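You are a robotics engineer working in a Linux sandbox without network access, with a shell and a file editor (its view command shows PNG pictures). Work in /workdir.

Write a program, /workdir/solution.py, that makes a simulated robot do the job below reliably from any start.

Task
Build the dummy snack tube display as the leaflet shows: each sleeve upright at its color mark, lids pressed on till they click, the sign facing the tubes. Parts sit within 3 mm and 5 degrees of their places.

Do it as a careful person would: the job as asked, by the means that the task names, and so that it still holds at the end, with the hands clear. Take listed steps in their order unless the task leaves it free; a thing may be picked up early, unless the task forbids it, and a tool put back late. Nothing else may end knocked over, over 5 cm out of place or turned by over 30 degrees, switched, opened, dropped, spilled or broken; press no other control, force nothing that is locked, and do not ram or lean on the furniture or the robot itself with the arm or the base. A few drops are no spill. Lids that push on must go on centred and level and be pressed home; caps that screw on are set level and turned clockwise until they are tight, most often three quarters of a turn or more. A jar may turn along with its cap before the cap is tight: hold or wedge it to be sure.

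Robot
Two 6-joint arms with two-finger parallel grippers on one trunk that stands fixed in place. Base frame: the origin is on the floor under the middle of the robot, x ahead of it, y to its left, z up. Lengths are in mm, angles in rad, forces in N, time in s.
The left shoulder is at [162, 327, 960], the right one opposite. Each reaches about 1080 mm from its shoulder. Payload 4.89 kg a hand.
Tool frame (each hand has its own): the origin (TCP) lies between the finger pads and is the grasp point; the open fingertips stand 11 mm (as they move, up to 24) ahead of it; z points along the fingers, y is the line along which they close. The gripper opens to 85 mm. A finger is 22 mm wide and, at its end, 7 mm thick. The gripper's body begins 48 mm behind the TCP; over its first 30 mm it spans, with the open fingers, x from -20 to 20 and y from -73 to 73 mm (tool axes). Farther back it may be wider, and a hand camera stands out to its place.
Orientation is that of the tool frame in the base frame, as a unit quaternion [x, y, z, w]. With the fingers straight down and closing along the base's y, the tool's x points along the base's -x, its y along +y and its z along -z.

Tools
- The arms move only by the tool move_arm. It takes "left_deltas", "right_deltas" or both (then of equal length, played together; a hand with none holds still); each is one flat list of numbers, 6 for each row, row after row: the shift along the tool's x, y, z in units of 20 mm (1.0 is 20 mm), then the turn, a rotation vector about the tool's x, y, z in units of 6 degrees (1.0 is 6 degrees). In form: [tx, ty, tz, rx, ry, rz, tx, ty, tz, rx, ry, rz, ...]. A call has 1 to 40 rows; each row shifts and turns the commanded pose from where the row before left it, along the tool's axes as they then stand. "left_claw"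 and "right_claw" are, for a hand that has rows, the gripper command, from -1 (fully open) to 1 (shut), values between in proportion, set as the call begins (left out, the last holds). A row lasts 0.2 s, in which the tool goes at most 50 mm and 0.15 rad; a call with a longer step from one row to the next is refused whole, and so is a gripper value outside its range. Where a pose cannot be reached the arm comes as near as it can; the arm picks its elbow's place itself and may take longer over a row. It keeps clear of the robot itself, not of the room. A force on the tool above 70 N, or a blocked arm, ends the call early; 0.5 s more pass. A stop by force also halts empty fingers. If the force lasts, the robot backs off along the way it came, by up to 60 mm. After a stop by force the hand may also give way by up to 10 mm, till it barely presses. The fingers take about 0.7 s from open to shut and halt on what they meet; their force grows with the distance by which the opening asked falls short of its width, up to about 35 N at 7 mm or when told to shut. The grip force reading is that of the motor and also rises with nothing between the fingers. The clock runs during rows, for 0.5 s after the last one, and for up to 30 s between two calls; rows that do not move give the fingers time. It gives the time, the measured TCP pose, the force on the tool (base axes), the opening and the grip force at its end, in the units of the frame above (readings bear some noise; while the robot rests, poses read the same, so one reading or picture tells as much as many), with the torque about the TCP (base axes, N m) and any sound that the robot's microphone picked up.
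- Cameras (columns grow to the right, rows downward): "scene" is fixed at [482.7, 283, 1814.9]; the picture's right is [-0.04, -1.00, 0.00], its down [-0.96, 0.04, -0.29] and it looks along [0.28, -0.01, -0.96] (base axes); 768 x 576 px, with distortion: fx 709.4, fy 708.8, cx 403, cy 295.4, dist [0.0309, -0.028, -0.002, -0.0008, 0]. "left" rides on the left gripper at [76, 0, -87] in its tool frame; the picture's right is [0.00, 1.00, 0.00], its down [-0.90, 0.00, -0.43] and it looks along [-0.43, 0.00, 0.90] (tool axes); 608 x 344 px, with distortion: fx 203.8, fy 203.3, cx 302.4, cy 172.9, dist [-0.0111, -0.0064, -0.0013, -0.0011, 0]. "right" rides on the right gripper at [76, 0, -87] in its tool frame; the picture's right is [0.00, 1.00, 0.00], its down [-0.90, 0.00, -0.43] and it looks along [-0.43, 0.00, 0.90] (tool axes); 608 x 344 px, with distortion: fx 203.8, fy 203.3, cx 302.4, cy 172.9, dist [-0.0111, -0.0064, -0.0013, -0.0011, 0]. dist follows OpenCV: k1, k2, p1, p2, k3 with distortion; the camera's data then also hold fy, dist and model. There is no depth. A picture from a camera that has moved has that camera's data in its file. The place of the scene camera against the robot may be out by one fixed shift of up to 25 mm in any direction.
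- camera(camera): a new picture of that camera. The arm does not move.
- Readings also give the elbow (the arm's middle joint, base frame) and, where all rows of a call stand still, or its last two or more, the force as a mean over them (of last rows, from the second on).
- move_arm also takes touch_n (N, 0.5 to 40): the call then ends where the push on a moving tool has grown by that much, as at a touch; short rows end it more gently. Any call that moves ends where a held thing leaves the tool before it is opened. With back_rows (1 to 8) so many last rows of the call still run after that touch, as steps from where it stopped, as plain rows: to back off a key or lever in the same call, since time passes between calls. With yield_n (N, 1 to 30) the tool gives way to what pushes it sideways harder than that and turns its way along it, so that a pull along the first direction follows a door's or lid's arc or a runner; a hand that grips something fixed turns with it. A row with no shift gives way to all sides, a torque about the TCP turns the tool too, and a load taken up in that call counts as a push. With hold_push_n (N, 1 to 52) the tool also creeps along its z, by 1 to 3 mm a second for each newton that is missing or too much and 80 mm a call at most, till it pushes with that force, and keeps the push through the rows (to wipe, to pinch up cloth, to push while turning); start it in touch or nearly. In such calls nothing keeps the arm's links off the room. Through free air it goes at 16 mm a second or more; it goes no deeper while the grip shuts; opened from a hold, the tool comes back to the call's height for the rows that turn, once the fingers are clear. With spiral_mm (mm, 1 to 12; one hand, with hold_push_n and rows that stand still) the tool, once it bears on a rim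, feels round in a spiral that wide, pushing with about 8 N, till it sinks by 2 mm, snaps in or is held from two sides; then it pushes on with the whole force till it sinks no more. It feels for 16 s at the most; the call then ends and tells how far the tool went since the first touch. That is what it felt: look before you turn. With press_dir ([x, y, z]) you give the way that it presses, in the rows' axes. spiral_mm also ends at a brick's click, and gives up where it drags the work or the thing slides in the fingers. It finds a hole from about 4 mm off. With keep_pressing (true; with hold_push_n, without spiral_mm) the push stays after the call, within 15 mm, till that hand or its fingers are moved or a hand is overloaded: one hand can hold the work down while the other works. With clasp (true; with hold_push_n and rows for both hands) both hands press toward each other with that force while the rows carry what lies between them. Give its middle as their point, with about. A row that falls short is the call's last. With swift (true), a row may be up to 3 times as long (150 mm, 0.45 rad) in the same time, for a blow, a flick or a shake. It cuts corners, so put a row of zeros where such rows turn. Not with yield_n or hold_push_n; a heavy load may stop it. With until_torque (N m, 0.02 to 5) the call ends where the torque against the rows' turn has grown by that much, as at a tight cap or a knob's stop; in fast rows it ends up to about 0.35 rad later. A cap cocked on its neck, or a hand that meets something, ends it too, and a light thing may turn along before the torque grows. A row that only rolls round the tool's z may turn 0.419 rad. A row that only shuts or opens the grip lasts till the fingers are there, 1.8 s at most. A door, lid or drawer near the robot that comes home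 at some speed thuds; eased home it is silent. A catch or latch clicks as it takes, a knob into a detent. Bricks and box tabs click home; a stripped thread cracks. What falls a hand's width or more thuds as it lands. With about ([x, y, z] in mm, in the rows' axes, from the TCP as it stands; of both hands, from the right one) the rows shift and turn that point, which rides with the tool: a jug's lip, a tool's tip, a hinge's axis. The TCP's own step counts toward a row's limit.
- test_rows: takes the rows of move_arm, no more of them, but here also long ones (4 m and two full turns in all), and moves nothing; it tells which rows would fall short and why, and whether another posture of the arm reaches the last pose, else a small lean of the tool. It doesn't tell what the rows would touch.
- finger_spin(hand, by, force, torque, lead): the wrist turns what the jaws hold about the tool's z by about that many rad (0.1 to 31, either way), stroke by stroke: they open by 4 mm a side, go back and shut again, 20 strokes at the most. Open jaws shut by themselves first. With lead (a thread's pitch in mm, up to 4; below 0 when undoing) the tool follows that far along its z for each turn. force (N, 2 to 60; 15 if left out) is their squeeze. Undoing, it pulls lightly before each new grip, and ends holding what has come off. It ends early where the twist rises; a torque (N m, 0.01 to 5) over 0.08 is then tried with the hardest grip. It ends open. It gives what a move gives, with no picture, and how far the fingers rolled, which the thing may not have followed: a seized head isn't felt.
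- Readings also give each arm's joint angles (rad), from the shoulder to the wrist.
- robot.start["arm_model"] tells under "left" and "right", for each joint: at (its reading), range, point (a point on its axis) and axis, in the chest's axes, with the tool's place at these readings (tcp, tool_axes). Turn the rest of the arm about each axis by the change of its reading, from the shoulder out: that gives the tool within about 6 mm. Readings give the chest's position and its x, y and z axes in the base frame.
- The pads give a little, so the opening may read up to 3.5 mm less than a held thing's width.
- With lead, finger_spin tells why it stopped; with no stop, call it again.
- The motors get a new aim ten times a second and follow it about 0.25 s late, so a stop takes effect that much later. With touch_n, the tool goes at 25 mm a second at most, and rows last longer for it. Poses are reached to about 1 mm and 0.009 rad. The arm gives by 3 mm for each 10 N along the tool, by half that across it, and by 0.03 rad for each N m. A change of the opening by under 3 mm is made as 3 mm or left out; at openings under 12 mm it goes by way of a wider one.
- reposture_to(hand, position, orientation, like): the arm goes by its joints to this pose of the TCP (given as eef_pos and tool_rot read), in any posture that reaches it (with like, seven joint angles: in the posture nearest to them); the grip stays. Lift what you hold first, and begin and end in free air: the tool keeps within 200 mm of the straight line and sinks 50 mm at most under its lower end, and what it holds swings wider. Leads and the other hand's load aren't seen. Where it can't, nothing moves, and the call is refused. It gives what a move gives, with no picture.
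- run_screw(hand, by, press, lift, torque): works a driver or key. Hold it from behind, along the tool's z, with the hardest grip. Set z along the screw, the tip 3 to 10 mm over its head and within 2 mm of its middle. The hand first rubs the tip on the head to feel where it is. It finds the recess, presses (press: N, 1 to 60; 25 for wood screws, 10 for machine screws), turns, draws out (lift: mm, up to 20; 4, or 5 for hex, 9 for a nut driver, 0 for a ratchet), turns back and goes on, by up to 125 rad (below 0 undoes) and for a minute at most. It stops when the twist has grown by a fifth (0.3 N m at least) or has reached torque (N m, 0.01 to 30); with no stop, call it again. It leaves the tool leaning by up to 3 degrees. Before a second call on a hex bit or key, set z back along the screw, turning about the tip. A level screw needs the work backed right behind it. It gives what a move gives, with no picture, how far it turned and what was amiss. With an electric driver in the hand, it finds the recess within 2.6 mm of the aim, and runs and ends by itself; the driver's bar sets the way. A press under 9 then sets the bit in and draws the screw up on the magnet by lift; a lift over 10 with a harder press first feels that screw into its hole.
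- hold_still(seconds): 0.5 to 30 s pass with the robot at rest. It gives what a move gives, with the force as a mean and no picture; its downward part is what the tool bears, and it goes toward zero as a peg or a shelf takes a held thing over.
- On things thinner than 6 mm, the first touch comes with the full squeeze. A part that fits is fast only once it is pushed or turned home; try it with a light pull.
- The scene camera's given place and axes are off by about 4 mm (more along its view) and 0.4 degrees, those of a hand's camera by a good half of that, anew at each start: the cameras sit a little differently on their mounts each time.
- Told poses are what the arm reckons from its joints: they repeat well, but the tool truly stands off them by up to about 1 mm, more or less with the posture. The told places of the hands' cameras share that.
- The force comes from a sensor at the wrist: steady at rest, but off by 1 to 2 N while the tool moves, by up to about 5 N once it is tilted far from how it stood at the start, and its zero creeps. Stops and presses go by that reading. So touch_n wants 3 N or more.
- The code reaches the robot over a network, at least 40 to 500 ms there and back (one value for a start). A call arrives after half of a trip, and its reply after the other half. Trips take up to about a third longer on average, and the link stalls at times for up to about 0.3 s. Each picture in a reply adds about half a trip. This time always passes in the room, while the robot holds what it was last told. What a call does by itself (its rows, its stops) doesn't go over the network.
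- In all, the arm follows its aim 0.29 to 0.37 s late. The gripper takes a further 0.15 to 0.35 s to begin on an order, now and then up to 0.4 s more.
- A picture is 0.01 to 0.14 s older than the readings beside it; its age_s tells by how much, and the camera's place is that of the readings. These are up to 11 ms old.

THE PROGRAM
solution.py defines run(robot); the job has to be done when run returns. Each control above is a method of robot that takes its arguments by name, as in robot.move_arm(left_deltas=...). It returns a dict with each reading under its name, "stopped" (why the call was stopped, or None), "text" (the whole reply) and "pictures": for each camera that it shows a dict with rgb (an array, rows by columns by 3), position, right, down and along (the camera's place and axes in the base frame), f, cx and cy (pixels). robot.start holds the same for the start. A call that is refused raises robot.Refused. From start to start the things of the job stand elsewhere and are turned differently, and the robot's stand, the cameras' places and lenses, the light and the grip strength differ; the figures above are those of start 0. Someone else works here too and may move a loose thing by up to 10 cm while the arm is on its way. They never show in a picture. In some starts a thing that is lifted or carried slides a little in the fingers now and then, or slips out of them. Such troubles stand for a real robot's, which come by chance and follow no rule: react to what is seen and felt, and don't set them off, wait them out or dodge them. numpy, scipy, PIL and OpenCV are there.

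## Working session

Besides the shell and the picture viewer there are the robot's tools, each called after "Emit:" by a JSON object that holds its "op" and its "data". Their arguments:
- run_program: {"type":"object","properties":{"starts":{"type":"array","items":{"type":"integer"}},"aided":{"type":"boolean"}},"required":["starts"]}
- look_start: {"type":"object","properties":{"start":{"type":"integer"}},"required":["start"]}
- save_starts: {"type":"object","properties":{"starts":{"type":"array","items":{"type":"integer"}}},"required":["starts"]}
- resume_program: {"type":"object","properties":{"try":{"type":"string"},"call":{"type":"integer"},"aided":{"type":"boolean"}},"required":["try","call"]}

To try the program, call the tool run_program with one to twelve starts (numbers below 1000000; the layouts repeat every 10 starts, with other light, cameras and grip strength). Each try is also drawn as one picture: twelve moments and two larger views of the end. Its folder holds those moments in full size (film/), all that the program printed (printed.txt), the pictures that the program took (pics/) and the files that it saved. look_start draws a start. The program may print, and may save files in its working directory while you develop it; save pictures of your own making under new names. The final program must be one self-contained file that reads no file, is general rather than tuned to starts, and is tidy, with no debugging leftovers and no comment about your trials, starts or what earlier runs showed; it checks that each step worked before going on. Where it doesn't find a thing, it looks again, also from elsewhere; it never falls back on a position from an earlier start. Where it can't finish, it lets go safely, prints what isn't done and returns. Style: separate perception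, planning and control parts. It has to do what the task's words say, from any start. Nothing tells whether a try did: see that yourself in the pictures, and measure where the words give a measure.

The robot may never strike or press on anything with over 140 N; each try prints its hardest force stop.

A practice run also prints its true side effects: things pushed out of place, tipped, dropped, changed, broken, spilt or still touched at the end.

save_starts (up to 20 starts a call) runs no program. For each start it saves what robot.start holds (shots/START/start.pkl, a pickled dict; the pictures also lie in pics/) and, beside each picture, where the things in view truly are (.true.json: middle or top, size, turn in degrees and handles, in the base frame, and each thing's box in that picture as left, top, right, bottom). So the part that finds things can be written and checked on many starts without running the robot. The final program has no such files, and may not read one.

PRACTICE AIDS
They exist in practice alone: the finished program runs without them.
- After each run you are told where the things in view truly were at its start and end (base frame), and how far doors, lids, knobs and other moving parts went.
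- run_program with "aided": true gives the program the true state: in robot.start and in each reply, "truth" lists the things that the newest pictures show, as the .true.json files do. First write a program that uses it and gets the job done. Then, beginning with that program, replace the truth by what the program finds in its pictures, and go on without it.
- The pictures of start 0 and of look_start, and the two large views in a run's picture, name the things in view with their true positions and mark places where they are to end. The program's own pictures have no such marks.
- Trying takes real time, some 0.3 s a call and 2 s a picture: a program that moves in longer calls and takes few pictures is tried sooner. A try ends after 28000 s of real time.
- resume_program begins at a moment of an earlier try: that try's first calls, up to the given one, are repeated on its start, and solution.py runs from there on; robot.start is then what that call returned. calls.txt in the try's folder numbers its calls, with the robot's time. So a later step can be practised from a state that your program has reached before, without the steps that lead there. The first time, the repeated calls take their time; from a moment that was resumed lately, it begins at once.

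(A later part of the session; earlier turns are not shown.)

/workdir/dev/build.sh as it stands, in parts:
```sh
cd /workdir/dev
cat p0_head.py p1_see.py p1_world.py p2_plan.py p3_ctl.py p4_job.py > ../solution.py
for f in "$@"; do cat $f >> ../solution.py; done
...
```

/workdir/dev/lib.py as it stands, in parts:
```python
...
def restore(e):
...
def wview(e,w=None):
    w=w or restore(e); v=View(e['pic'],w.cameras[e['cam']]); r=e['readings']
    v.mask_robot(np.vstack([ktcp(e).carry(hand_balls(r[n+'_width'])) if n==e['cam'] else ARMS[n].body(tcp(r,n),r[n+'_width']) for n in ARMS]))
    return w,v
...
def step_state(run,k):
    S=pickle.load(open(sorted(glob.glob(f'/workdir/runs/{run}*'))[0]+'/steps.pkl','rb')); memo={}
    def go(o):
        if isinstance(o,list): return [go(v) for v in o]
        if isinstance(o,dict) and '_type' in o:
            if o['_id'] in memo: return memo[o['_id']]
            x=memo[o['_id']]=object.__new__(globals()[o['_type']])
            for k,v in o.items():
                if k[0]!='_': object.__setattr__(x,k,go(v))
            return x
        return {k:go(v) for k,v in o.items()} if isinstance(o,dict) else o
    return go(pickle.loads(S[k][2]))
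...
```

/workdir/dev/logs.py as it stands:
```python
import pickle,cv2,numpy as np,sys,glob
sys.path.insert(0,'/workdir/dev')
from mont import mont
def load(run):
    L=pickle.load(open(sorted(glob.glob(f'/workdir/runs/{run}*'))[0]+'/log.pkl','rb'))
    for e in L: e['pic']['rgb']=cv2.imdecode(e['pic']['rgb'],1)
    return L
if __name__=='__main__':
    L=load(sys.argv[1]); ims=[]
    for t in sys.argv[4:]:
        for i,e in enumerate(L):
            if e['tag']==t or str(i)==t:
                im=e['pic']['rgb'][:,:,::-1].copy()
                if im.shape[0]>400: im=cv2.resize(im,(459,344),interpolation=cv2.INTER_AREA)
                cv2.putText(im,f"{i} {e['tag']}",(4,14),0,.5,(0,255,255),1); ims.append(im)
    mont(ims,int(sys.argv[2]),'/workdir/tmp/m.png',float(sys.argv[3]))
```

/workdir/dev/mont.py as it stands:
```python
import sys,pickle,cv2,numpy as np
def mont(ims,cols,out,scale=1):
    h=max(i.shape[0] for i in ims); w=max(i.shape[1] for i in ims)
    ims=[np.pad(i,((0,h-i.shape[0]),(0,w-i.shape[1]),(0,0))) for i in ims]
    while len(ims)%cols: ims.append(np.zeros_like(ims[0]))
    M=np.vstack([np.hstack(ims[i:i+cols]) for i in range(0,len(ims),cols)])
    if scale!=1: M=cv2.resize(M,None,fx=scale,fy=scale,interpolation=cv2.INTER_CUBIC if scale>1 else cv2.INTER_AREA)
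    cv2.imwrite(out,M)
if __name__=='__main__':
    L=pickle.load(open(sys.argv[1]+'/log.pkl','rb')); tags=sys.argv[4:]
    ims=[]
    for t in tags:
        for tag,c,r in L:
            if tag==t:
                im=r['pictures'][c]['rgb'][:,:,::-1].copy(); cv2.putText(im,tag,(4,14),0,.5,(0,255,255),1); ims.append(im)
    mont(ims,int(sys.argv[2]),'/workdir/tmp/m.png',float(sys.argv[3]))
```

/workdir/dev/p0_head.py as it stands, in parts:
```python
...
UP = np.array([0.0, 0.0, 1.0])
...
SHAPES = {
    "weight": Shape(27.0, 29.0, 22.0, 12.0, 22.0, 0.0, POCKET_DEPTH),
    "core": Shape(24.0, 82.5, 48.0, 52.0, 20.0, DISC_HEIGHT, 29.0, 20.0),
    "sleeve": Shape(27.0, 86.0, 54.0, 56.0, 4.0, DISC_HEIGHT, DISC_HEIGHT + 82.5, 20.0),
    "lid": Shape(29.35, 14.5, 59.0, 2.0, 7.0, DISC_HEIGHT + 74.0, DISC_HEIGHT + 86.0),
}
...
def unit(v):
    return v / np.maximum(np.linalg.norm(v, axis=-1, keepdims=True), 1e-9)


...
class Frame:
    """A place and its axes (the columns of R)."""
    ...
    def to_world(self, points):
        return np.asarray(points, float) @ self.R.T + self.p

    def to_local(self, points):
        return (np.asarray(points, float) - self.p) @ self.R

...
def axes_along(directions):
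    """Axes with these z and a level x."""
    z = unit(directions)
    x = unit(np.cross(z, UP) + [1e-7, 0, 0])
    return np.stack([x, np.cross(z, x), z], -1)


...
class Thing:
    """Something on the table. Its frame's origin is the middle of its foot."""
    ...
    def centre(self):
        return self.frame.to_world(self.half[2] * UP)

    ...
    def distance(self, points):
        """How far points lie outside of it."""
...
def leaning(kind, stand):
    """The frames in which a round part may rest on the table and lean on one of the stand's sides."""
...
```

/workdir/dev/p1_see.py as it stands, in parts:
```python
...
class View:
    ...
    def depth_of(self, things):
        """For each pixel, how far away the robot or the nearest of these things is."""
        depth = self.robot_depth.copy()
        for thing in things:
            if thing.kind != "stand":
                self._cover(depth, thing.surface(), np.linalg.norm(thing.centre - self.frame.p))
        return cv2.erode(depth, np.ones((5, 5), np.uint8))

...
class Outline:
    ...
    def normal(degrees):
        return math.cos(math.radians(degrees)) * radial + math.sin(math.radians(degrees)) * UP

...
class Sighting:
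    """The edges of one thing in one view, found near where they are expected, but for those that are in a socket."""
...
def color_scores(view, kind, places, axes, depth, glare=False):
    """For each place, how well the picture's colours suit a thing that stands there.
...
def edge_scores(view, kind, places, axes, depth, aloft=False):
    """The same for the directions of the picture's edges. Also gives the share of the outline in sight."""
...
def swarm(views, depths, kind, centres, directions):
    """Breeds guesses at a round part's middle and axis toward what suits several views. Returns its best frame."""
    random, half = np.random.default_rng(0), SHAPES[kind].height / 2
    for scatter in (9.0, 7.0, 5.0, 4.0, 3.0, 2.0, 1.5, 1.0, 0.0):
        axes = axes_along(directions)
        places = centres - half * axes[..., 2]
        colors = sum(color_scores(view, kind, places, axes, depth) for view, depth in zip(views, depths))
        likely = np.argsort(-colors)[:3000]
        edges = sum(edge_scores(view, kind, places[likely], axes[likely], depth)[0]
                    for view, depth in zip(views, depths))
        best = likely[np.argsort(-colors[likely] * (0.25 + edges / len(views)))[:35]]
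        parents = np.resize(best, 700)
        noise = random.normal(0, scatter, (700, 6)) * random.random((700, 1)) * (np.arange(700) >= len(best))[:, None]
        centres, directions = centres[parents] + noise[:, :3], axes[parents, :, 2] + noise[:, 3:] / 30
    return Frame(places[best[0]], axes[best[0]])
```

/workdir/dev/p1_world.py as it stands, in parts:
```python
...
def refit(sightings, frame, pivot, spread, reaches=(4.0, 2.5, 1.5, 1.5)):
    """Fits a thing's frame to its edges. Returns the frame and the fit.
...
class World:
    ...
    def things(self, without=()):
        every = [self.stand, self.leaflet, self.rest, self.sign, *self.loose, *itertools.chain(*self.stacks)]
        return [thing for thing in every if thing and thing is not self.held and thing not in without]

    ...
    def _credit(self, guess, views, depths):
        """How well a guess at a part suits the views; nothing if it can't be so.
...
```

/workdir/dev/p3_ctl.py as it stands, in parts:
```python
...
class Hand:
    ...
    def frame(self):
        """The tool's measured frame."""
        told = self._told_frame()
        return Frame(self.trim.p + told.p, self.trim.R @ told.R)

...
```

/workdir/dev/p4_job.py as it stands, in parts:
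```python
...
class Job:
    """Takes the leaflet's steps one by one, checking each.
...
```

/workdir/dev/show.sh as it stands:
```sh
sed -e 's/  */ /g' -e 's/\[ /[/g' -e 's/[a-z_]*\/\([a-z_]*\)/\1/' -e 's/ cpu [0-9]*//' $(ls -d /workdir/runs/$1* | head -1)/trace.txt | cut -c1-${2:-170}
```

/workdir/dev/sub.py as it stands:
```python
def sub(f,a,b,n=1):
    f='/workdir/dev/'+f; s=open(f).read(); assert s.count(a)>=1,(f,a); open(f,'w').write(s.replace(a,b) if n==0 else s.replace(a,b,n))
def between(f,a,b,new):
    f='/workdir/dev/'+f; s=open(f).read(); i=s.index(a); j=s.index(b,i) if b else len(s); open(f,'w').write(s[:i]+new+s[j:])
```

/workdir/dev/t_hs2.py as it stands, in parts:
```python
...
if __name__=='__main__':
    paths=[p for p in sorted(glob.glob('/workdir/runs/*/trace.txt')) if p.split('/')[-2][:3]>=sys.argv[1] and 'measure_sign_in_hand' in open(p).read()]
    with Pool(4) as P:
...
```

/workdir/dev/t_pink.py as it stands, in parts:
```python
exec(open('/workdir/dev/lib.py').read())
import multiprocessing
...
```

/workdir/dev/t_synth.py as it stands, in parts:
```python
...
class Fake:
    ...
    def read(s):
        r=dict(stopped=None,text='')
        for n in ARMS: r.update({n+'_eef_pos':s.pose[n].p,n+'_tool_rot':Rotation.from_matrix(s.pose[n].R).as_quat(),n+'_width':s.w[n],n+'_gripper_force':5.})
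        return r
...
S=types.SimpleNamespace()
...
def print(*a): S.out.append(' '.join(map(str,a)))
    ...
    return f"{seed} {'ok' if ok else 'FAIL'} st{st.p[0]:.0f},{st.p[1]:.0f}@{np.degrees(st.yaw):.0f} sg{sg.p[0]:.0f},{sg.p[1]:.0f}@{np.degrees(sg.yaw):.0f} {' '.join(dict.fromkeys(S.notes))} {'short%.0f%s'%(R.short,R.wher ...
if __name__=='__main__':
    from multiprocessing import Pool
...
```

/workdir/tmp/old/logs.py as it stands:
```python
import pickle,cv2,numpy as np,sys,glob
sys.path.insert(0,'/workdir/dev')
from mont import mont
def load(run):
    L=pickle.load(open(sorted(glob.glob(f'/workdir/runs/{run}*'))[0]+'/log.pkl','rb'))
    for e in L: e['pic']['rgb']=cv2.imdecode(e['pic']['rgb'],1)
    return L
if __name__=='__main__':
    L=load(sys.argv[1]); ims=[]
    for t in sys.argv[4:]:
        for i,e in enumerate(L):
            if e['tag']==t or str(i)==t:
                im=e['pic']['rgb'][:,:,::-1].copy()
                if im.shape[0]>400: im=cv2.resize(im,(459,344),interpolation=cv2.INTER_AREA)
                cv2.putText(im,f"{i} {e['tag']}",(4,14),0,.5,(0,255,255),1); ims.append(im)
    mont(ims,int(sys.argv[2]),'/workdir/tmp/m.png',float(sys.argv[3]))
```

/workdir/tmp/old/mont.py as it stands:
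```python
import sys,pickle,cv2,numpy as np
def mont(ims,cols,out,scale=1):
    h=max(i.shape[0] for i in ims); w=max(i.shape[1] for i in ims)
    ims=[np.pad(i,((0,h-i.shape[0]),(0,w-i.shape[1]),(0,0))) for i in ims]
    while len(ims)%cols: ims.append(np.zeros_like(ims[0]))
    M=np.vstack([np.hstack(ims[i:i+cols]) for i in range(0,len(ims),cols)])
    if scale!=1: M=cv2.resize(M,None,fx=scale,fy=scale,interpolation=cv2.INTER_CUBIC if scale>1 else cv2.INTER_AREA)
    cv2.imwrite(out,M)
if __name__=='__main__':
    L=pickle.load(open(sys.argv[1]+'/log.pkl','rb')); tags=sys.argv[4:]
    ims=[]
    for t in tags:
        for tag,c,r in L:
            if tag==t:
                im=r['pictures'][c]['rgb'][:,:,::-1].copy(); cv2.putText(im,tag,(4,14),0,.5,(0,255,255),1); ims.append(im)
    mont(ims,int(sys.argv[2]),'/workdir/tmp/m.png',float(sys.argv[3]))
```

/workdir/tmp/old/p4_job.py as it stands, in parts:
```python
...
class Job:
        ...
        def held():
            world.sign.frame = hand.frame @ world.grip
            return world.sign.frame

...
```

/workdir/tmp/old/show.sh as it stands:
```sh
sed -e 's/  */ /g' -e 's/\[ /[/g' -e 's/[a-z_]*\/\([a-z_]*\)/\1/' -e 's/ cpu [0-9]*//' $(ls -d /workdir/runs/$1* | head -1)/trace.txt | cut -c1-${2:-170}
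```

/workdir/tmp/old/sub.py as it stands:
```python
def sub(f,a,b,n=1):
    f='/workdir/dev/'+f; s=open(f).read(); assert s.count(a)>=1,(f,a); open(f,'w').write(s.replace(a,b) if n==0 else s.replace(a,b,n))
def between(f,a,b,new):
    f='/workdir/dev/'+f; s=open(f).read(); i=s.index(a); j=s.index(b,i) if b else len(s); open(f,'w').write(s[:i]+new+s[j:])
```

```bash
cd /workdir/dev; cat > t_lean.py <<'E'
exec(open('/workdir/dev/lib.py').read())
import re
def cases(run):
    L=load(run); pics=[]
    for l in open(glob.glob(f'/workdir/runs/{run}*')[0]+'/trace.txt'):
        m=re.match(r' # (\d+)',l)
        if m: pics.append(int(m[1]))
        if ' locate ' in l and 'weight' in l:
            E=[L[i] for i in pics[-3:]]; w=restore(E[-1]); part=[p for p in w.loose if not p.sure][0]
            T=[t for e in E for t in e['truth'] if t['name'].endswith('weight') and t['tilt']>8 and math.dist(t['centre'][:2],part.centre[:2])<110]
            if T: yield pics[-3:],E,w,part,T[0],l
if __name__=='__main__':
  for run in sys.argv[1:]:
    for idx,E,w,part,t,l in cases(run):
        views=[wview(e,w)[1] for e in E]; kind='weight'; depths=[v.depth_of(w.things([part])) for v in views]
        F=[f for f in leaning(kind,w.stand) if abs(np.degrees(f.tilt)-t['tilt'])<8]; f=min(F,key=lambda f:np.linalg.norm(Thing(kind,f).centre-t['centre']))
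        g=Thing(kind,f,1.0); g.frame,fit=refit([Sighting(v,kind,d) for v,d in zip(views,depths)],f,Frame(g.centre,f.R),[3,3,3,.1,.1,0,.3],(3.,2.,1.5,1.5))
        print(run,idx,l.split()[1],'err',g.centre-t['centre'],'credit %.2f match %.2f'%(w._credit(g,views,depths),fit.match),' | '.join('%.0f %.2f %.2f'%(np.degrees(np.arccos(unit(g.frame.to_local(v.frame.p))[2])),edge_scores(v,kind,g.frame.p[None],g.frame.R,d)[0][0],color_scores(v,kind,g.frame.p[None],g.frame.R,d,True)[0]) for v,d in zip(views,depths)))
E
python3 t_lean.py 061_start297 061_start283 059_start283
```

```text
061_start297 [25, 26, 27] True err [-0.83 -0.67  0.14] credit 0.10 match 0.20 9 0.04 0.50 | 57 0.07 0.83 | 43 0.16 1.00
061_start297 [48, 49, 50] True err [-2.5   1.84  1.89] credit 0.09 match 0.18 46 0.10 0.83 | 73 0.00 1.00 | 14 0.13 0.83
061_start297 [72, 73, 74] False err [-1.1  -0.1   1.47] credit 0.06 match 0.15 39 0.08 0.50 | 18 0.06 0.50 | 74 0.07 1.00
061_start297 [76, 77, 78] True err [-0.68  0.89  1.01] credit 0.07 match 0.15 28 0.08 0.33 | 30 0.09 0.17 | 58 0.11 0.67
061_start297 [80, 81, 82] True err [-1.18  0.14  2.93] credit 0.12 match 0.16 40 0.10 0.33 | 14 0.15 0.83 | 68 0.13 1.00
061_start283 [20, 21, 22] True err [-0.17  0.92  0.07] credit 0.17 match 0.28 6 0.18 0.67 | 44 0.15 0.67 | 44 0.23 0.83
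061_start283 [43, 44, 45] False err [-0.36  0.2   1.48] credit 0.08 match 0.19 45 0.07 0.67 | 74 0.09 1.00 | 17 0.11 0.67
061_start283 [51, 52, 53] False err [ 0.02  0.11 -0.6 ] credit 0.10 match 0.20 53 0.17 0.83 | 23 0.08 0.50 | 27 0.12 0.50
061_start283 [91, 92, 93] False err [-0.64  0.53 -0.2 ] credit 0.13 match 0.19 48 0.17 0.83 | 9 0.12 0.67 | 47 0.13 0.83
061_start283 [97, 98, 99] False err [-1.08 -0.11  1.59] credit 0.09 match 0.15 38 0.10 0.67 | 22 0.07 0.50 | 71 0.12 1.00
061_start283 [106, 107, 108] True err [-0.26 -0.51  1.62] credit 0.11 match 0.19 29 0.09 0.17 | 52 0.19 0.67 | 49 0.11 0.67
059_start283 [32, 33, 34] False err [-1.7  -0.21  3.58] credit 0.09 match 0.16 41 0.07 0.83 | 71 0.08 1.00 | 15 0.14 0.67
059_start283 [40, 41, 42] False err [-2.45 -0.89  0.75] credit 0.08 match 0.17 51 0.18 0.83 | 79 -0.03 1.00 | 17 0.04 0.83
```

```bash
cd /workdir/dev; python3 - <<'E'
from sub import *
sub('t_lean.py',"if abs(np.degrees(f.tilt)-t['tilt'])<8]","if abs(np.degrees(f.tilt)-t['tilt'])<8 and f.R[:2,2]@(f.p-w.stand.frame.p)[:2]>0 and w.stand.distance(np.r_[(f.p-30*f.R[:,2])[:2],750])<w.stand.distance(np.r_[f.p[:2],750])-12]")
E
python3 t_lean.py 061_start297 061_start283 059_start283
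```

```text
061_start297 [25, 26, 27] True err [-0.1  -0.47 -0.17] credit 0.48 match 0.62 76 0.35 0.17 | 48 0.44 1.00 | 46 0.60 1.00
061_start297 [48, 49, 50] True err [ 0.48 -0.28  0.38] credit 0.46 match 0.68 54 0.52 1.00 | 8 0.74 1.00 | 76 0.31 1.00
061_start297 [72, 73, 74] False err [ 0.27 -0.43  0.88] credit 0.49 match 0.66 64 0.34 0.67 | 78 0.34 0.33 | 9 0.84 1.00
061_start297 [76, 77, 78] True err [ 0.01 -0.32  0.62] credit 0.46 match 0.59 73 0.32 0.67 | 62 0.36 0.33 | 40 0.62 1.00
061_start297 [80, 81, 82] True err [ 0.14 -0.46  0.75] credit 0.51 match 0.66 70 0.37 0.17 | 87 0.38 0.83 | 21 0.70 1.00
061_start283 [20, 21, 22] True err [-0.68 -1.6   1.47] credit 0.57 match 0.78 75 0.42 0.83 | 51 0.65 1.00 | 51 0.66 1.00
061_start283 [43, 44, 45] False err [-0.39 -1.18  0.91] credit 0.49 match 0.70 58 0.39 0.83 | 8 0.80 1.00 | 74 0.34 0.17
061_start283 [51, 52, 53] False err [-0.54 -0.93  1.15] credit 0.40 match 0.54 32 0.59 1.00 | 68 0.27 0.50 | 69 0.27 0.33
061_start283 [91, 92, 93] False err [-0.55 -0.97  0.95] credit 0.46 match 0.65 38 0.63 1.00 | 70 0.31 0.17 | 37 0.61 1.00
061_start283 [97, 98, 99] False err [-0.4  -1.13  1.19] credit 0.48 match 0.72 54 0.54 0.83 | 62 0.33 0.17 | 13 0.76 1.00
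061_start283 [106, 107, 108] True err [-0.44 -1.18  0.91] credit 0.49 match 0.71 56 0.48 0.50 | 36 0.64 1.00 | 45 0.64 1.00
059_start283 [32, 33, 34] False err [ 0.13 -1.5   1.14] credit 0.44 match 0.67 63 0.34 0.67 | 13 0.83 1.00 | 79 0.29 0.33
059_start283 [40, 41, 42] False err [ 0.23 -1.7   0.65] credit 0.47 match 0.72 54 0.51 1.00 | 6 0.79 1.00 | 71 0.32 0.17
```

```bash
cd /workdir/dev; nproc; cat > t_lean2.py <<'E'
exec(open('/workdir/dev/t_lean.py').read().split("if __name__")[0])
def swarm2(views, depths, kind, centres, directions, power, base):
    random, half = np.random.default_rng(0), SHAPES[kind].height / 2
    for scatter in (9.0, 7.0, 5.0, 4.0, 3.0, 2.0, 1.5, 1.0, 0.0):
        axes = axes_along(directions)
        places = centres - half * axes[..., 2]
        colors = sum(color_scores(view, kind, places, axes, depth) for view, depth in zip(views, depths))
        likely = np.argsort(-colors)[:3000]
        edges = sum(edge_scores(view, kind, places[likely], axes[likely], depth)[0] for view, depth in zip(views, depths))
        best = likely[np.argsort(-colors[likely]**power * (base + edges / len(views)))[:35]]
        parents = np.resize(best, 700)
        noise = random.normal(0, scatter, (700, 6)) * random.random((700, 1)) * (np.arange(700) >= len(best))[:, None]
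        centres, directions = centres[parents] + noise[:, :3], axes[parents, :, 2] + noise[:, 3:] / 30
    return Frame(places[best[0]], axes[best[0]])
for run in sys.argv[1:]:
    for idx,E,w,part,t,l in cases(run):
        views=[wview(e,w)[1] for e in E]; kind='weight'; depths=[v.depth_of(w.things([part])) for v in views]
        F=[f for f in leaning(kind,w.stand) if math.dist(f.p[:2],part.centre[:2])<150 and f.R[2,2]>0]
        out=[]
        for power,base in ((1,.25),(.5,.25),(.5,.1),(.5,0)):
            f=swarm2(views,depths,kind,np.array([Thing(kind,f).centre for f in F]),np.array([f.R[:,2] for f in F]),power,base)
            out.append('%4.0f'%np.linalg.norm(Thing(kind,f).centre-t['centre']))
        print(run,idx,l.split()[1],*out,flush=True)
E
python3 t_lean2.py 061_start297 059_start283 & python3 t_lean2.py 061_start283; wait
```

```text
2
061_start297 [25, 26, 27] True    1    1    1    1
061_start283 [20, 21, 22] True    3    2    2    2
061_start297 [48, 49, 50] True    2    2    2    2
061_start283 [43, 44, 45] False    5    2    2    2
061_start297 [72, 73, 74] False   21    1    1    2
061_start283 [51, 52, 53] False  107  107  107  106
061_start297 [76, 77, 78] True  133  131  130  133
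061_start283 [91, 92, 93] False    4    0    2    1
061_start297 [80, 81, 82] True    0    1    1    1
061_start283 [97, 98, 99] False  122  124  130  134
061_start283 [106, 107, 108] True    2    2    2    2
059_start283 [32, 33, 34] False    2    3    3    2
059_start283 [40, 41, 42] False    5    2    2    2
```

```bash
cd /workdir/dev; python3 - <<'E'
from sub import *
sub('p1_see.py',"np.argsort(-colors[likely] * (0.25 + edges / len(views)))[:35]","np.argsort(-np.sqrt(colors[likely]) * (0.25 + edges / len(views)))[:35]")
E
cp /workdir/tmp/locs_new.txt /workdir/tmp/locs2.txt; OMP_NUM_THREADS=1 python3 t_locs.py > /workdir/tmp/locs3.txt 2>&1; cd /workdir/tmp;  for f in locs2.txt locs3.txt; do awk '{print $4}' $f | sort | uniq -c | tr '\n' ' '; echo; done; python3 - <<'E'
a=[l.split() for l in open('/workdir/tmp/locs2.txt')]; b=[l.split() for l in open('/workdir/tmp/locs3.txt')]
for x,y in zip(a,b):
    if x[3]!=y[3] or ('stacked' in x)!=('stacked' in y): print(' '.join(x)); print('   ->',' '.join(y))
E
```

```text
Still running in the background as job /tmp/bash_jobs.1000/772b653ac1b4 (pid 21600).
```

```bash
wc -l /workdir/tmp/locs3.txt; sleep 120; cat /tmp/bash_jobs.1000/772b653ac1b4/stdout
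```

```text
174 /workdir/tmp/locs3.txt
      8 NEAR      13 gone     160 ok 
     10 NEAR      13 gone     158 ok 
53 026_start48 sleeve ok 0.78 0.76/1.0 0.47/1.0 0.58/1.0 err[ 0.9 -2.1 0.5] t0/0 8s
   -> 53 026_start48 sleeve NEAR 0.75 0.64/1.0 0.49/1.0 0.62/1.0 err[-3.3 1.3 0.5] t0/0 11s
55 026_start48 sleeve ok 0.76 0.70/1.0 0.47/1.0 0.60/1.0 err[ 1. -1.4 0.5] t0/0 10s
   -> 55 026_start48 sleeve NEAR 0.74 0.60/1.0 0.46/1.0 0.67/1.0 err[-3. 2. 0.5] t0/0 13s
```

```bash
cd /workdir/dev; sh show.sh 059_start281 170 | grep -B8 -A16 'FAULT sleeve' | head -40; grep -l "left the tool" /workdir/runs/*/printed.txt | wc -l; grep -h "left the tool\|has left the fingers" /workdir/runs/0{43,49,57,55,54,53,52,51,50}*/printed.txt | cut -c1-40 | sed 's/: stopped.*//' | sort | uniq -c; ls -d /workdir/runs/0{43,49,57,55,54,53,52,51,50}* | wc -l
```

```text
 measure sleeve [689.6 515.7 782.6] True e0.7 err[-0.4 0.7 -0.4] tilt 0
 . 436.6 take l n3 open=50 p[689.5 516.2 816.1] e[0.1 0.1 0.3] r[-3 -2 0] F[0.2 0.2 1. ] w53.1/9.2 
 # 69 left take
 measure sleeve [689.4 516. 782.6] True e0.7 err[-0.6 -0. -0.4] tilt 0
 . 438.7 take l n3 p[689.5 516.4 835.7] e[0. 0.3 -0.4] r[-4 -1 0] F[0.3 -0.2 -1.2] w53.1/9.4 
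 . 440.9 take l n7 p[599.9 409.4 836.2] e[-0.4 0.8 -0.3] r[0 0 1] F[0.5 0.3 -0.5] w53.1/10.0 
 . 442.3 take l n3 open=59 p[556.1 373.1 837. ] e[-0.8 0.5 0.3] r[3 -6 2] F[0.7 0.8 -0.1] w59.7/0.1 ['heard: thud, thud']
 . 444.1 take l n3 open=50 p[556.3 373.2 836.5] e[-0.6 0.6 -0.2] r[3 -3 2] F[0.4 0.5 -0.3] w50.8/0.1 ['heard: thud']
!! adding a sleeve: FAULT sleeve at 725 z 20
--- step 15 call 179: getting clear
 . 445.9 get_clear l n3 open=65 p[556.4 373.2 836.5] e[-0.5 0.6 -0.2] r[3 -3 2] F[0.5 0.6 -0.3] w64.7/0.1 
 . 447.9 get_clear l n6 p[556. 372.9 897. ] e[-0.9 0.3 0.3] r[3 -3 2] F[0.4 0.1 -0.9] w64.7/0.1 
--- step 16 call 181: examining a part
 . 451.6 look_at l n14 p[482.5 331.5 906.7] e[-1. 0.3 0. ] r[1 -2 0] F[0.2 0.6 -1. ] w64.7/0.2 
 # 70 left look_at
 TILTED blue sleeve [153. 417. 26.] 90
 . 455.1 look_at l n12 p[571. 290.9 906. ] e[0.1 0.4 -0.7] r[6 2 2] F[-0.4 0.4 -0.8] w64.4/0.0 
 # 71 left look_at
 TILTED blue sleeve [153. 417. 26.] 90
 . 462.9 look_at l n33 p[599.5 445.9 907.3] e[1.1 -0.3 0.6] r[1 3 -4] F[-0.9 0.5 0. ] w64.7/0.0 
 # 72 left look_at
 TILTED blue sleeve [153. 417. 26.] 90
 locate False n3 sleeve blue [556.3 373.3 803. ] tilt 0 err[-218.7 -196.7 20. ] tilt 0 (6s)
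--- step 17 call 187: finding all things
 . 474.1 park l n20 open=85 p[373.3 635.1 1100.3] e[-0.4 0.6 0.2] r[2 0 -2] F[0.2 0.1 -0.5] w85.3/0.1 
31
      2 adding a core
      1 adding a sleeve
      6 adding a weight
66
```

```bash
cd /workdir/dev; sed -n 128,300p p2_plan.py; grep -n "def carrying_way" -B14 -A22 p2_plan.py
```

```text
    def surface(self):
        return np.r_[self.balls[:, :3] - self.balls[:, 3:], self.balls[:, :3] + self.balls[:, 3:]]

    def distance(self, points):
        """With some room to spare, as the robot keeps its arms well apart."""
        return (cdist(points, self.balls[:, :3]) - 1.4 * self.balls[:, 3]).min(1) - 5.0


FAR = 45.0          # gaps beyond this are not told apart
YAWS = np.radians(np.arange(0, 360, 10))
CAMERA_AIM = unit(np.array([-0.25, 0.0, 0.97]))     # the middle of what the fingers leave free


def arches(a, b):
    """Ways between two polar poses that go up, across and down; the later ones turn the hand near the mount."""
    for distance, z in itertools.product((None, 520.0, 400.0), max(a[2], b[2]) + np.arange(50, 260, 40)):
        rise, fall = ([end, np.r_[end[:2], z, end[3:]]] + [np.r_[distance, end[1], z, end[3], 0, 0]] * bool(distance)
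                      for end in (a, b))
        yield rise + fall[::-1]


def cheapest_route(points, costs, passable):
    """The points on a route from the first to the second. Only the legs of the likeliest routes are checked."""
    checked = np.zeros(costs.shape, bool)
    for _ in range(300):
        before = dijkstra(costs, indices=1, return_predecessors=True)[1]
        if before[0] < 0:
            break
        route = [0]
        while route[-1] != 1:
            route.append(before[route[-1]])
        for i, j in zip(route, route[1:]):
            if not checked[i, j] and not passable(points[[i, j]]):
                costs[i, j] = costs[j, i] = 0
                break
            checked[i, j] = checked[j, i] = True
        else:
            return list(points[route])
    return None


class Planner:
    """Checks poses and finds ways for one arm among obstacles. From a step's third attempt on, its choices vary."""

    def __init__(self, arm, world, obstacles, attempt=0):
        self.arm, self.world, self.attempt = arm, world, attempt
        self.obstacles = {thing: (thing.surface().min(0), thing.surface().max(0)) for thing in obstacles}
        self.random = np.random.default_rng(attempt)

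    def without(self, *things):
        return Planner(self.arm, self.world, [thing for thing in self.obstacles if thing not in things], self.attempt)

    def alone(self):
        """For where the other arm will be gone by then."""
        return self.without(*(body for body in self.obstacles if isinstance(body, Body)))

    def whim(self, count):
        return np.clip(self.attempt - 1, 0, 3) * self.random.random(count)

    def check(self, places, axes, balls):
        """For each pose: the reach to spare, the least gap to any thing, and each ball's height over the table."""
        spare, _, links = self.arm.solve(places, axes)
        centres = np.concatenate([np.einsum("nij,bj->nbi", axes, balls[:, :3]) + places[:, None], links], 1)
        radii = np.broadcast_to(np.r_[balls[:, 3], LINK_RADII], centres.shape[:2])
        heights = centres[..., 2] - radii - self.world.table_z
        low, high = centres - (radii + FAR)[..., None], centres + (radii + FAR)[..., None]
        least, most = low.min((0, 1)), high.max((0, 1))
        gaps = np.full(radii.shape, FAR)
        for thing, (thing_low, thing_high) in self.obstacles.items():
            if (least < thing_high).all() and (most > thing_low).all():
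                near = ((low < thing_high) & (high > thing_low)).all(-1)
                gaps[near] = np.minimum(gaps[near], thing.distance(centres[near]) - radii[near])
        return spare, gaps.min(1), heights

    def rate(self, choices, balls):
        """For each choice, a list of tool frames: the least reach to spare and the least gap.

        The fingertips may come down to the table.
        """
        frames = list(itertools.chain(*choices))
        spare, gaps, heights = self.check(np.array([f.p for f in frames]), np.array([f.R for f in frames]), balls)
        heights[:, :len(balls)] += 12.0 * (balls[:, 3] <= 4)
        gaps = np.minimum(gaps, heights.min(1))
        return spare.reshape(len(choices), -1).min(1), gaps.reshape(len(choices), -1).min(1)

    def sees(self, eye, target):
        """Whether nothing stands between a place and the surroundings of a target."""
        line = np.linspace(eye, target + 45 * unit(eye - target), 40)
        return all(thing.distance(line).min() > 6 for thing in self.obstacles)

    def _sample(self, corners, step):
        """Poses along polar corners; each corner comes twice, so that the arm does not cut it."""
        pieces = []
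        for a, b in zip(corners, corners[1:]):
            change = np.abs(b - a)
            length = np.linalg.norm([change[0], change[1] * max(a[0], b[0]), change[2]])
            count = max(1, math.ceil(max(length / step, np.linalg.norm(change[3:]) / min(0.125, step / 200))))
            pieces.append(np.linspace(a, b, count + 1))
        return self.arm.from_polar(self._within_reach(np.vstack(pieces)))

    def _within_reach(self, polar):
        """Draws polar poses in toward the mount as far as the arm's length asks."""
        polar = np.array(polar)
        for _ in range(4):
            links = self.arm.solve(*tool_frames(self.arm.from_polar(polar)))[2]
            beyond = np.linalg.norm(links[:, 3] - self.arm.mount, axis=1) - self.arm.longest
            if beyond.max() <= -0.2:
                break
            polar[:, 0] -= np.where(beyond > -0.2, 1.1 * (beyond + 0.5), 0)
        return polar

    def _waypoints(self, a, b, lowest):
        """Polar poses through which a way from a to b may lead."""
        random = np.random.default_rng(self.attempt)
        top = max(a[2], b[2])
        points = []
        for end in (a, b):
            for z in {a[2], b[2], top + 30, top + 70, top + 130, top + 200}:
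                points += [np.r_[distance, end[1], z, turned[3:]] for turned in (a, b)
                           for distance in (end[0], end[0] - 130, 470.0)]
        for share in random.uniform(-0.1, 1.1, 260):
            point = a + share * (b - a)
            point[3:] = (a + np.clip(share + random.normal(0, 0.3), 0, 1) * (b - a))[3:]
            point[:2] += random.normal(0, (90, 0.12))
            point[2] = random.choice([lowest, lowest + 24, random.uniform(lowest, top + 120)])
            point[3] += random.normal(0, 0.25)
            point[4] *= random.choice([1.0, 1.0, 0.5, 0.0])
            points.append(point)
        return self._within_reach(points)

    def way(self, start, goal, balls, margin, floor, keep_low=False):
        """Polar corners of a free way between two tool frames, or None.

        The floor is the height over the table that the balls keep, or that each of them keeps. With keep_low
        the way rather leads round things than over them, so that a part that slips out has not far to fall.
        """
        a, b = self.arm.to_polar(tool_pose(start)), self.arm.to_polar(tool_pose(goal))
        ends = np.array([start.p, goal.p])
        floors = np.r_[np.broadcast_to(floor, len(balls)), np.full(len(LINK_RADII), np.max(floor))]
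        end_spare, end_gaps, end_heights = self.check(ends, np.array([start.R, goal.R]), balls)
        end_heights = (end_heights - floors).min(1)

        def free(poses):
            places, axes = tool_frames(poses)
            spare, gaps, heights = self.check(places, axes, balls)
            away = np.linalg.norm(places[:, None] - ends, axis=-1)
            return ((spare >= np.minimum(0, (end_spare - 0.5 + 0.1 * away).min(1)))
                    & (gaps >= np.minimum(margin, (end_gaps - 1 + 0.2 * away).min(1)))
                    & ((heights - floors).min(1) >= np.minimum(0, (end_heights - 1 + 0.5 * away).min(1))))

        def passable(corners):
            poses = self._sample(corners, 12.0)
            return free(poses).all() and np.abs(np.diff(self.arm.solve(*tool_frames(poses))[1])).max() < 1

        if not keep_low and passable([a, b]):
            return [a, b]
        lowest = (ends[:, 2] - end_heights).max() + 4
        points = self._waypoints(a, b, lowest)
        points = np.vstack([a, b, points[free(self.arm.from_polar(points))]])

        def lengths(some):
            poses = self.arm.from_polar(some) * [1, 1, 1, 90, 120, 120]
            dearness = 1 + keep_low * np.clip((poses[:, 2] - lowest) / 35, 0, 3)
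            return cdist(poses, poses) * (dearness[:, None] + dearness) / 2

        short_legs = cheapest_route(points, lengths(points) ** 2 + 3000, passable)
        if short_legs:
            points = np.array([a, b] + short_legs[1:-1])
            return cheapest_route(points, lengths(points) + 25, passable) or short_legs
        return next(filter(passable, arches(a, b)), None)

    def frames_along(self, corners, step):
407-    above = pick.shifted(height * UP)
408-    spare = arm.solve(above.p[None], above.R[None])[0][0]
409-    return above if spare > 2 else backed(pick, height / max(-pick.R[2, 2], 0.3))
410-
411-
412-def clear_height(world, thing):
413-    """How far a thing has to go up to be free of what it stands on, in or around."""
414-    under = [other for other in itertools.chain(*world.stacks) if math.dist(other.centre[:2], thing.centre[:2]) < 25]
415-    if thing.kind == "sign":
416-        under = [other for other in (world.rest, world.stand) if other and other.distance(thing.frame.p) < 10]
417-    spare = 9 + SIGN_SAG * (thing.kind == "sign")
418-    return max([LIFT] + [other.surface()[:, 2].max() - thing.surface()[:, 2].min() + spare for other in under])
419-
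420-
421:def carrying_way(planner, thing, grasp, start, goal, margin=11.0):
422-    """A way for a held thing. An upright round part would clear all other things also if it had slid down."""
423-    part = part_balls(thing.kind)
424-    sag = SHAPES[thing.kind].sag if thing.kind in SHAPES and thing.upright else 0.0
425-    sagged = part[part[:, 2] < min(sag, 6)] - (0, 0, sag, 0)
426-    balls = np.vstack([hand_balls(grasp.width), grasp.frame.inverse().carry(np.r_[part, sagged])])
427-    floors = np.r_[np.full(len(balls) - len(sagged), 16.0), np.full(len(sagged), 16.0 - sag)]
428-    return planner.way(start, goal, balls, margin, floors, keep_low=True)
429-
430-
431-def first_with_way(planner, moves):
432-    """The cheapest of the moves whose thing can be carried."""
433-    for move in sorted((move for move in moves if np.isfinite(move.cost)), key=lambda move: move.cost)[:8]:
434-        lift = lift_pose(planner.arm, move.pick, clear_height(planner.world, move.thing))
435-        if carrying_way(planner, move.thing, move.grasp, lift, move.hover, 14.0):
436-            return move
437-    return None
438-
439-
440-def round_grasp(shape, degrees, cost, end=ORIGIN):
441-    """A grip across a round part, closing along its y and leaning against its axis."""
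442-    lean = math.radians(degrees)
443-    axes, tip = tool_frame(np.zeros(3), 0.0, lean).R, fingertip_reach(shape.grip_width)
```

```bash
cd /workdir/dev; cat t_synth.py; python3 logs.py 059_start281 1 1 0
```

```text
"""python3 t_synth.py A B : runs the real Job with ideal kinematics + stub perception on synthetic layouts"""
import os; os.environ['OMP_NUM_THREADS']='1'; os.environ['OPENBLAS_NUM_THREADS']='1'
from lib import *
import time,types,builtins,traceback
for _f in ('p3_ctl','p4_job'): exec(compile(open(f'/workdir/dev/{_f}.py').read(),_f,'exec'),globals())
def _base(n):
    for k in range(1,6):
        w=step_state(f'041_start6{n}',k)['world']
        if w.is_complete(): break
    assert w.is_complete() and not any(w.stacks),n
    return w
BASE=[_base(n) for n in range(10)]
def layout(seed):
    r=np.random.default_rng(seed); b=BASE[seed%10]; z=740.
    hull=cv2.convexHull(np.array([t.frame.p[:2] for t in b.loose+[b.sign,b.stand]],np.float32))
    mounts=np.array([a.mount[:2] for a in ARMS.values()])
    leaf=b.leaflet and Thing("leaflet",b.leaflet.frame)
    while True:
        stand=Thing('stand',standing(*(b.stand.frame.p[:2]+r.uniform(-45,45,2)),z,r.uniform(-np.pi,np.pi)))
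        rest=Thing('rest',standing(*(b.rest.frame.p[:2]+r.uniform(-55,55,2)),z,b.sign.frame.yaw+r.uniform(-.6,.6)))
        sign=Thing('sign',rest.frame.shifted(5*UP))
        if leaf is None or min(leaf.distance(t.surface()).min() for t in (stand,sign))>40: break
    fixed=[t for t in (stand,rest,sign,leaf) if t]; parts=[]; cols=list(r.permutation(3))
    for p0 in b.loose:
        for k in range(3000):
            p=p0.frame.p[:2]+r.normal(0,70+k/10,2)
            if cv2.pointPolygonTest(hull,(float(p[0]),float(p[1])),True)<-25 or np.linalg.norm(mounts-p,axis=1).min()>1045: continue
            c=np.r_[p,z+10]
            if min(t.distance(c) for t in fixed)<68 or any(np.linalg.norm(q.frame.p[:2]-p)<88 for q in parts): continue
            break
        else: return layout(seed+1000000 if seed>=1000 else seed+500)
        v=np.zeros(3)
        if p0.kind=='sleeve': v[cols.pop()]=100
        parts.append(Thing(p0.kind,standing(*p,z),1.0,True,v))
    if seed>=1000:
        every=fixed+parts; P=np.array([t.frame.p for t in [stand,sign]+parts]); y0=leaf.frame.yaw if leaf else -np.pi/2
        for k in range(100000):
            G=standing(r.uniform(450,950),r.uniform(-650,650),z,r.uniform(-1,1)+(-np.pi/2-y0))@Frame(-stand.frame.p)
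            Q=G.to_world(P)[:,:2]; d=np.linalg.norm(Q[:,None]-mounts,axis=-1)
            front=(G.R@heading(y0+np.pi/2))[:2]
            if d.max(0).min()<1035 and 620<d[0].min()<850 and d.min()>430 and (Q@front).min()>450 and (mounts@front).max()<(Q@front).min()-200: break
        for t in every: t.frame=G@t.frame
    return dict(stand=stand,rest=rest,sign=sign,leaflet=leaf,loose=parts,marks=[COLORS[i] for i in r.permutation(3)])
class Fake:
    class Refused(Exception): pass
    def __init__(s,seed):
        st=pickle.load(open(f'/workdir/shots/{seed%10}/start.pkl','rb')); s.start=st; s.short=0; s.rows=0
        s.pose={n:tcp(st,n) for n in ARMS}; s.w={n:85. for n in ARMS}
    def read(s):
        r=dict(stopped=None,text='')
        for n in ARMS: r.update({n+'_eef_pos':s.pose[n].p,n+'_tool_rot':Rotation.from_matrix(s.pose[n].R).as_quat(),n+'_width':s.w[n],n+'_gripper_force':5.})
        return r
    def move_arm(s,**o):
        for n in ARMS:
            if n+'_claw' in o: s.w[n]=(1-o[n+'_claw'])*42.5
            for row in np.reshape(o.get(n+'_deltas',[]),(-1,6)):
                if np.linalg.norm(row[:3])*20>50 or np.linalg.norm(row[3:])*math.radians(6)>0.15: raise s.Refused('long row')
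                s.pose[n]=s.pose[n]@Frame(row[:3]*20,turn(row[3:]*math.radians(6))); s.rows+=1
                sp=ARMS[n].solve(s.pose[n].p[None],s.pose[n].R[None])[0][0]
                if sp<s.short: s.short=sp; s.where=[f.name for f in traceback.extract_stack() if hasattr(Job,f.name)][-2:]
        return s.read()
    def camera(s,camera):
        f=s.pose[camera]@HAND_CAMERA if camera!='scene' else ORIGIN
        return dict(pictures={camera:dict(position=f.p,right=f.R[:,0],down=f.R[:,1],along=f.R[:,2])})
S=types.SimpleNamespace()
def dummy(frame=None): return types.SimpleNamespace(calibration=Calibration(1.),frame=frame)
Job.look=lambda j,h:dummy(camera_frame(h.picture()))
def _above(j): S.notes.append('sceneview') if j.world.held else 0; return dummy()
Job.look_from_above=_above
def _survey(w,v,least=0):
    if w.stand is None:
        L=S.L; w.stand,w.rest,w.sign,w.leaflet,w.loose=L['stand'],L['rest'],L['sign'],L['leaflet'],list(L['loose'])
World.survey=_survey
World.measure_stand=World.locate_stand=World.measure=World.measure_placed=World.register=lambda *a,**k:True
def _cal(w,n,v): S.notes.append(f'{n[0]}{len(v)}'); return True
World.calibrate_hand=_cal
def _al(w,*a): w.trodden=[t.frame.p for t in w.things()]
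World.align_scene=_al
def _marks(w,v): w.marks=S.L['marks']; return True
World.read_marks=_marks
World.review=lambda w,v:list(w.loose)
def _mh(w,v,tool): w.held.frame=tool@w.grip; return True
World.measure_held=World.measure_held_sign=_mh
def _ms(w,v):
    if w.sign_is_in_slot() and w.held is None: w.sign.frame=w.slot(); S.lastviews=v
    w.sign.sure=True; return True
World.measure_sign=_ms
World.sign_is_gone=lambda *a:False
def _loc(w,p,v): p.sure=True; p.frame=resting(p.kind,np.r_[p.centre[:2],740.],p.frame.yaw,0 if p.frame.tilt<1.1 else np.pi/2); return True
World.locate=_loc
World.check_ends=lambda *a:True
Hand.holds=lambda *a:True
def _feel(j,h,tool,step=3.): j.go(h,tool.shifted(30*UP),0.); h.line(tool); return 0.
Job.feel=_feel
_ls=Job.lower_sign
def _lower(j,c,by,step):
    j.track_held(); out=_ls(j,c,min(by,j.world.sign_height(c),j.world.sign_height(-c)) if step==1.5 else by,step)
    if step==1.0:
        a,b=j.hand.arm.body(j.hand.frame.shifted(-10*UP),3.),j.helper.body; g=(Body(a[a[:,3]>20]).distance(b[b[:,3]>20][:,:3])-1.4*b[b[:,3]>20][:,3]).min()
        if g<15: S.notes.append(f'armgap{g:.0f}')
    return out
Job.lower_sign=_lower
def _pd(h,f): h.rig.snaps+=1
Hand.press_down=_pd
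_drag0=Job.drag
def _drag(j,h,tool,shift):
    part=min(j.world.loose,key=lambda p:np.linalg.norm(p.centre-tool.p)); _drag0(j,h,tool,shift); part.frame=part.frame.shifted(0.7*shift); S.notes.append('drag')
Job.drag=_drag
_take0=Job.take
def _take(j,h,m):
    if h is j.helper or j.step.startswith('setting'): S.notes.append(f'reloc-{m.thing.kind}-{h.name[0]}')
    return _take0(j,h,m)
Job.take=_take
_gs=Job.grip_sign
def _grip(j,h,m,v):
    if h is j.helper: S.notes.append('handover')
    return _gs(j,h,m,v)
Job.grip_sign=_grip
_ts=Job.try_step
def _try(j,n,a): j.step=n; return _ts(j,n,a)
Job.try_step=_try
def print(*a): S.out.append(' '.join(map(str,a)))
def one(seed):
    t=time.time(); S.L=layout(seed); S.notes=[]; S.out=[]; R=Fake(seed); st=S.L['stand'].frame; sg=S.L['sign'].frame
    S.job=Job(R)
    try: S.job.run()
    except Exception: S.out.append(traceback.format_exc()[-600:])
    c=collections.Counter(S.out); ok=S.out[-1]=='The display is built.'
    return f"{seed} {'ok' if ok else 'FAIL'} st{st.p[0]:.0f},{st.p[1]:.0f}@{np.degrees(st.yaw):.0f} sg{sg.p[0]:.0f},{sg.p[1]:.0f}@{np.degrees(sg.yaw):.0f} {' '.join(dict.fromkeys(S.notes))} {'short%.0f%s'%(R.short,R.where) if R.short<-3 else ''} {time.time()-t:.0f}s "+'; '.join(f'{k[:70]} x{n}' for k,n in c.items() if k!='The display is built.')
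if __name__=='__main__':
    from multiprocessing import Pool
    seeds=range(int(sys.argv[1]),int(sys.argv[2])) if len(sys.argv)==3 else map(int,sys.argv[2:])
    with Pool(2) as p:
        for r in p.imap_unordered(one,seeds): builtins.print(r,flush=True)
```

View /workdir/tmp/m.png

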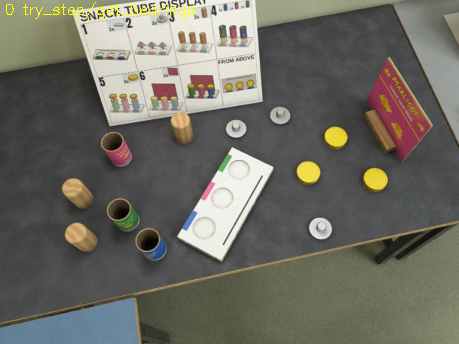

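```bash
cd /workdir/dev; python3 - <<'E'
from sub import *
sub('t_synth.py',"def print(*a): S.out","""_cw=Job.carry
def _carry(j,h,hover):
    P=[]; f0=h.follow
    def f(frames,*a,**k): P.extend(j.world.held and (fr@j.world.grip).to_world(j.world.held.half[2]*UP) for fr in frames); return f0(frames,*a,**k)
    h.follow=f
    try: _cw(j,h,hover)
    finally: del h.follow
    S.car.append((j.world.held.kind,max(j.world.outside(p) for p in P),np.mean([p[2] for p in P])-740-j.world.held.half[2],len(P)))
Job.carry=_carry
def print(*a): S.out""")
sub('t_synth.py',"S.notes=[]; S.out=[];","S.notes=[]; S.out=[]; S.car=[];")
sub('t_synth.py',"    c=collections.Counter(S.out);","    open('/workdir/tmp/car.txt','a').write(''.join('%s %.0f %.0f %d\\n'%c for c in S.car))\n    c=collections.Counter(S.out);")
E
cat > carstat.py <<'E'
import numpy as np
R=[l.split() for l in open('/workdir/tmp/car.txt')]
for k in ('weight','core','sleeve','lid','sign'):
    a=np.array([r[1:] for r in R if r[0]==k],float)
    print(k,len(a),'out>25: %d  >50: %d max %.0f'%((a[:,0]>25).sum(),(a[:,0]>50).sum(),a[:,0].max()),'mean h %.0f rows %.1f'%(a[:,1].mean(),a[:,2].mean()))
E
rm -f ../tmp/car.txt; python3 t_synth.py 0 40 | awk '{print $2}' | sort | uniq -c; python3 carstat.py
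python3 - <<'E'
from sub import *
sub('p2_plan.py','''            dearness = 1 + keep_low * np.clip((poses[:, 2] - lowest) / 35, 0, 3)
''','''            dearness = np.ones(len(poses))
            if keep_low:
                outside = np.array([self.world.outside(pose) for pose in poses])
                dearness += np.clip((poses[:, 2] - lowest) / 35, 0, 3) + np.clip(outside / 5, 0, 15)
''')
sub('p2_plan.py','''With keep_low
        the way rather leads round things than over them, so that a part that slips out has not far to fall.
''','''With keep_low
        the way rather leads round things than over them, and stays over the table, so that a part that slips
        out has not far to fall.
''')
E
rm -f ../tmp/car.txt; python3 t_synth.py 0 40 | awk '{print $2}' | sort | uniq -c; python3 carstat.py
```

```text
     40 ok
weight 120 out>25: 4  >50: 2 max 134 mean h 32 rows 17.6
core 120 out>25: 15  >50: 11 max 191 mean h 53 rows 22.5
sleeve 120 out>25: 11  >50: 8 max 144 mean h 74 rows 25.9
lid 122 out>25: 7  >50: 2 max 263 mean h 66 rows 25.4
sign 46 out>25: 10  >50: 6 max 205 mean h 67 rows 44.2
Still running in the background as job /tmp/bash_jobs.1000/1edb767e0615 (pid 21924).
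```

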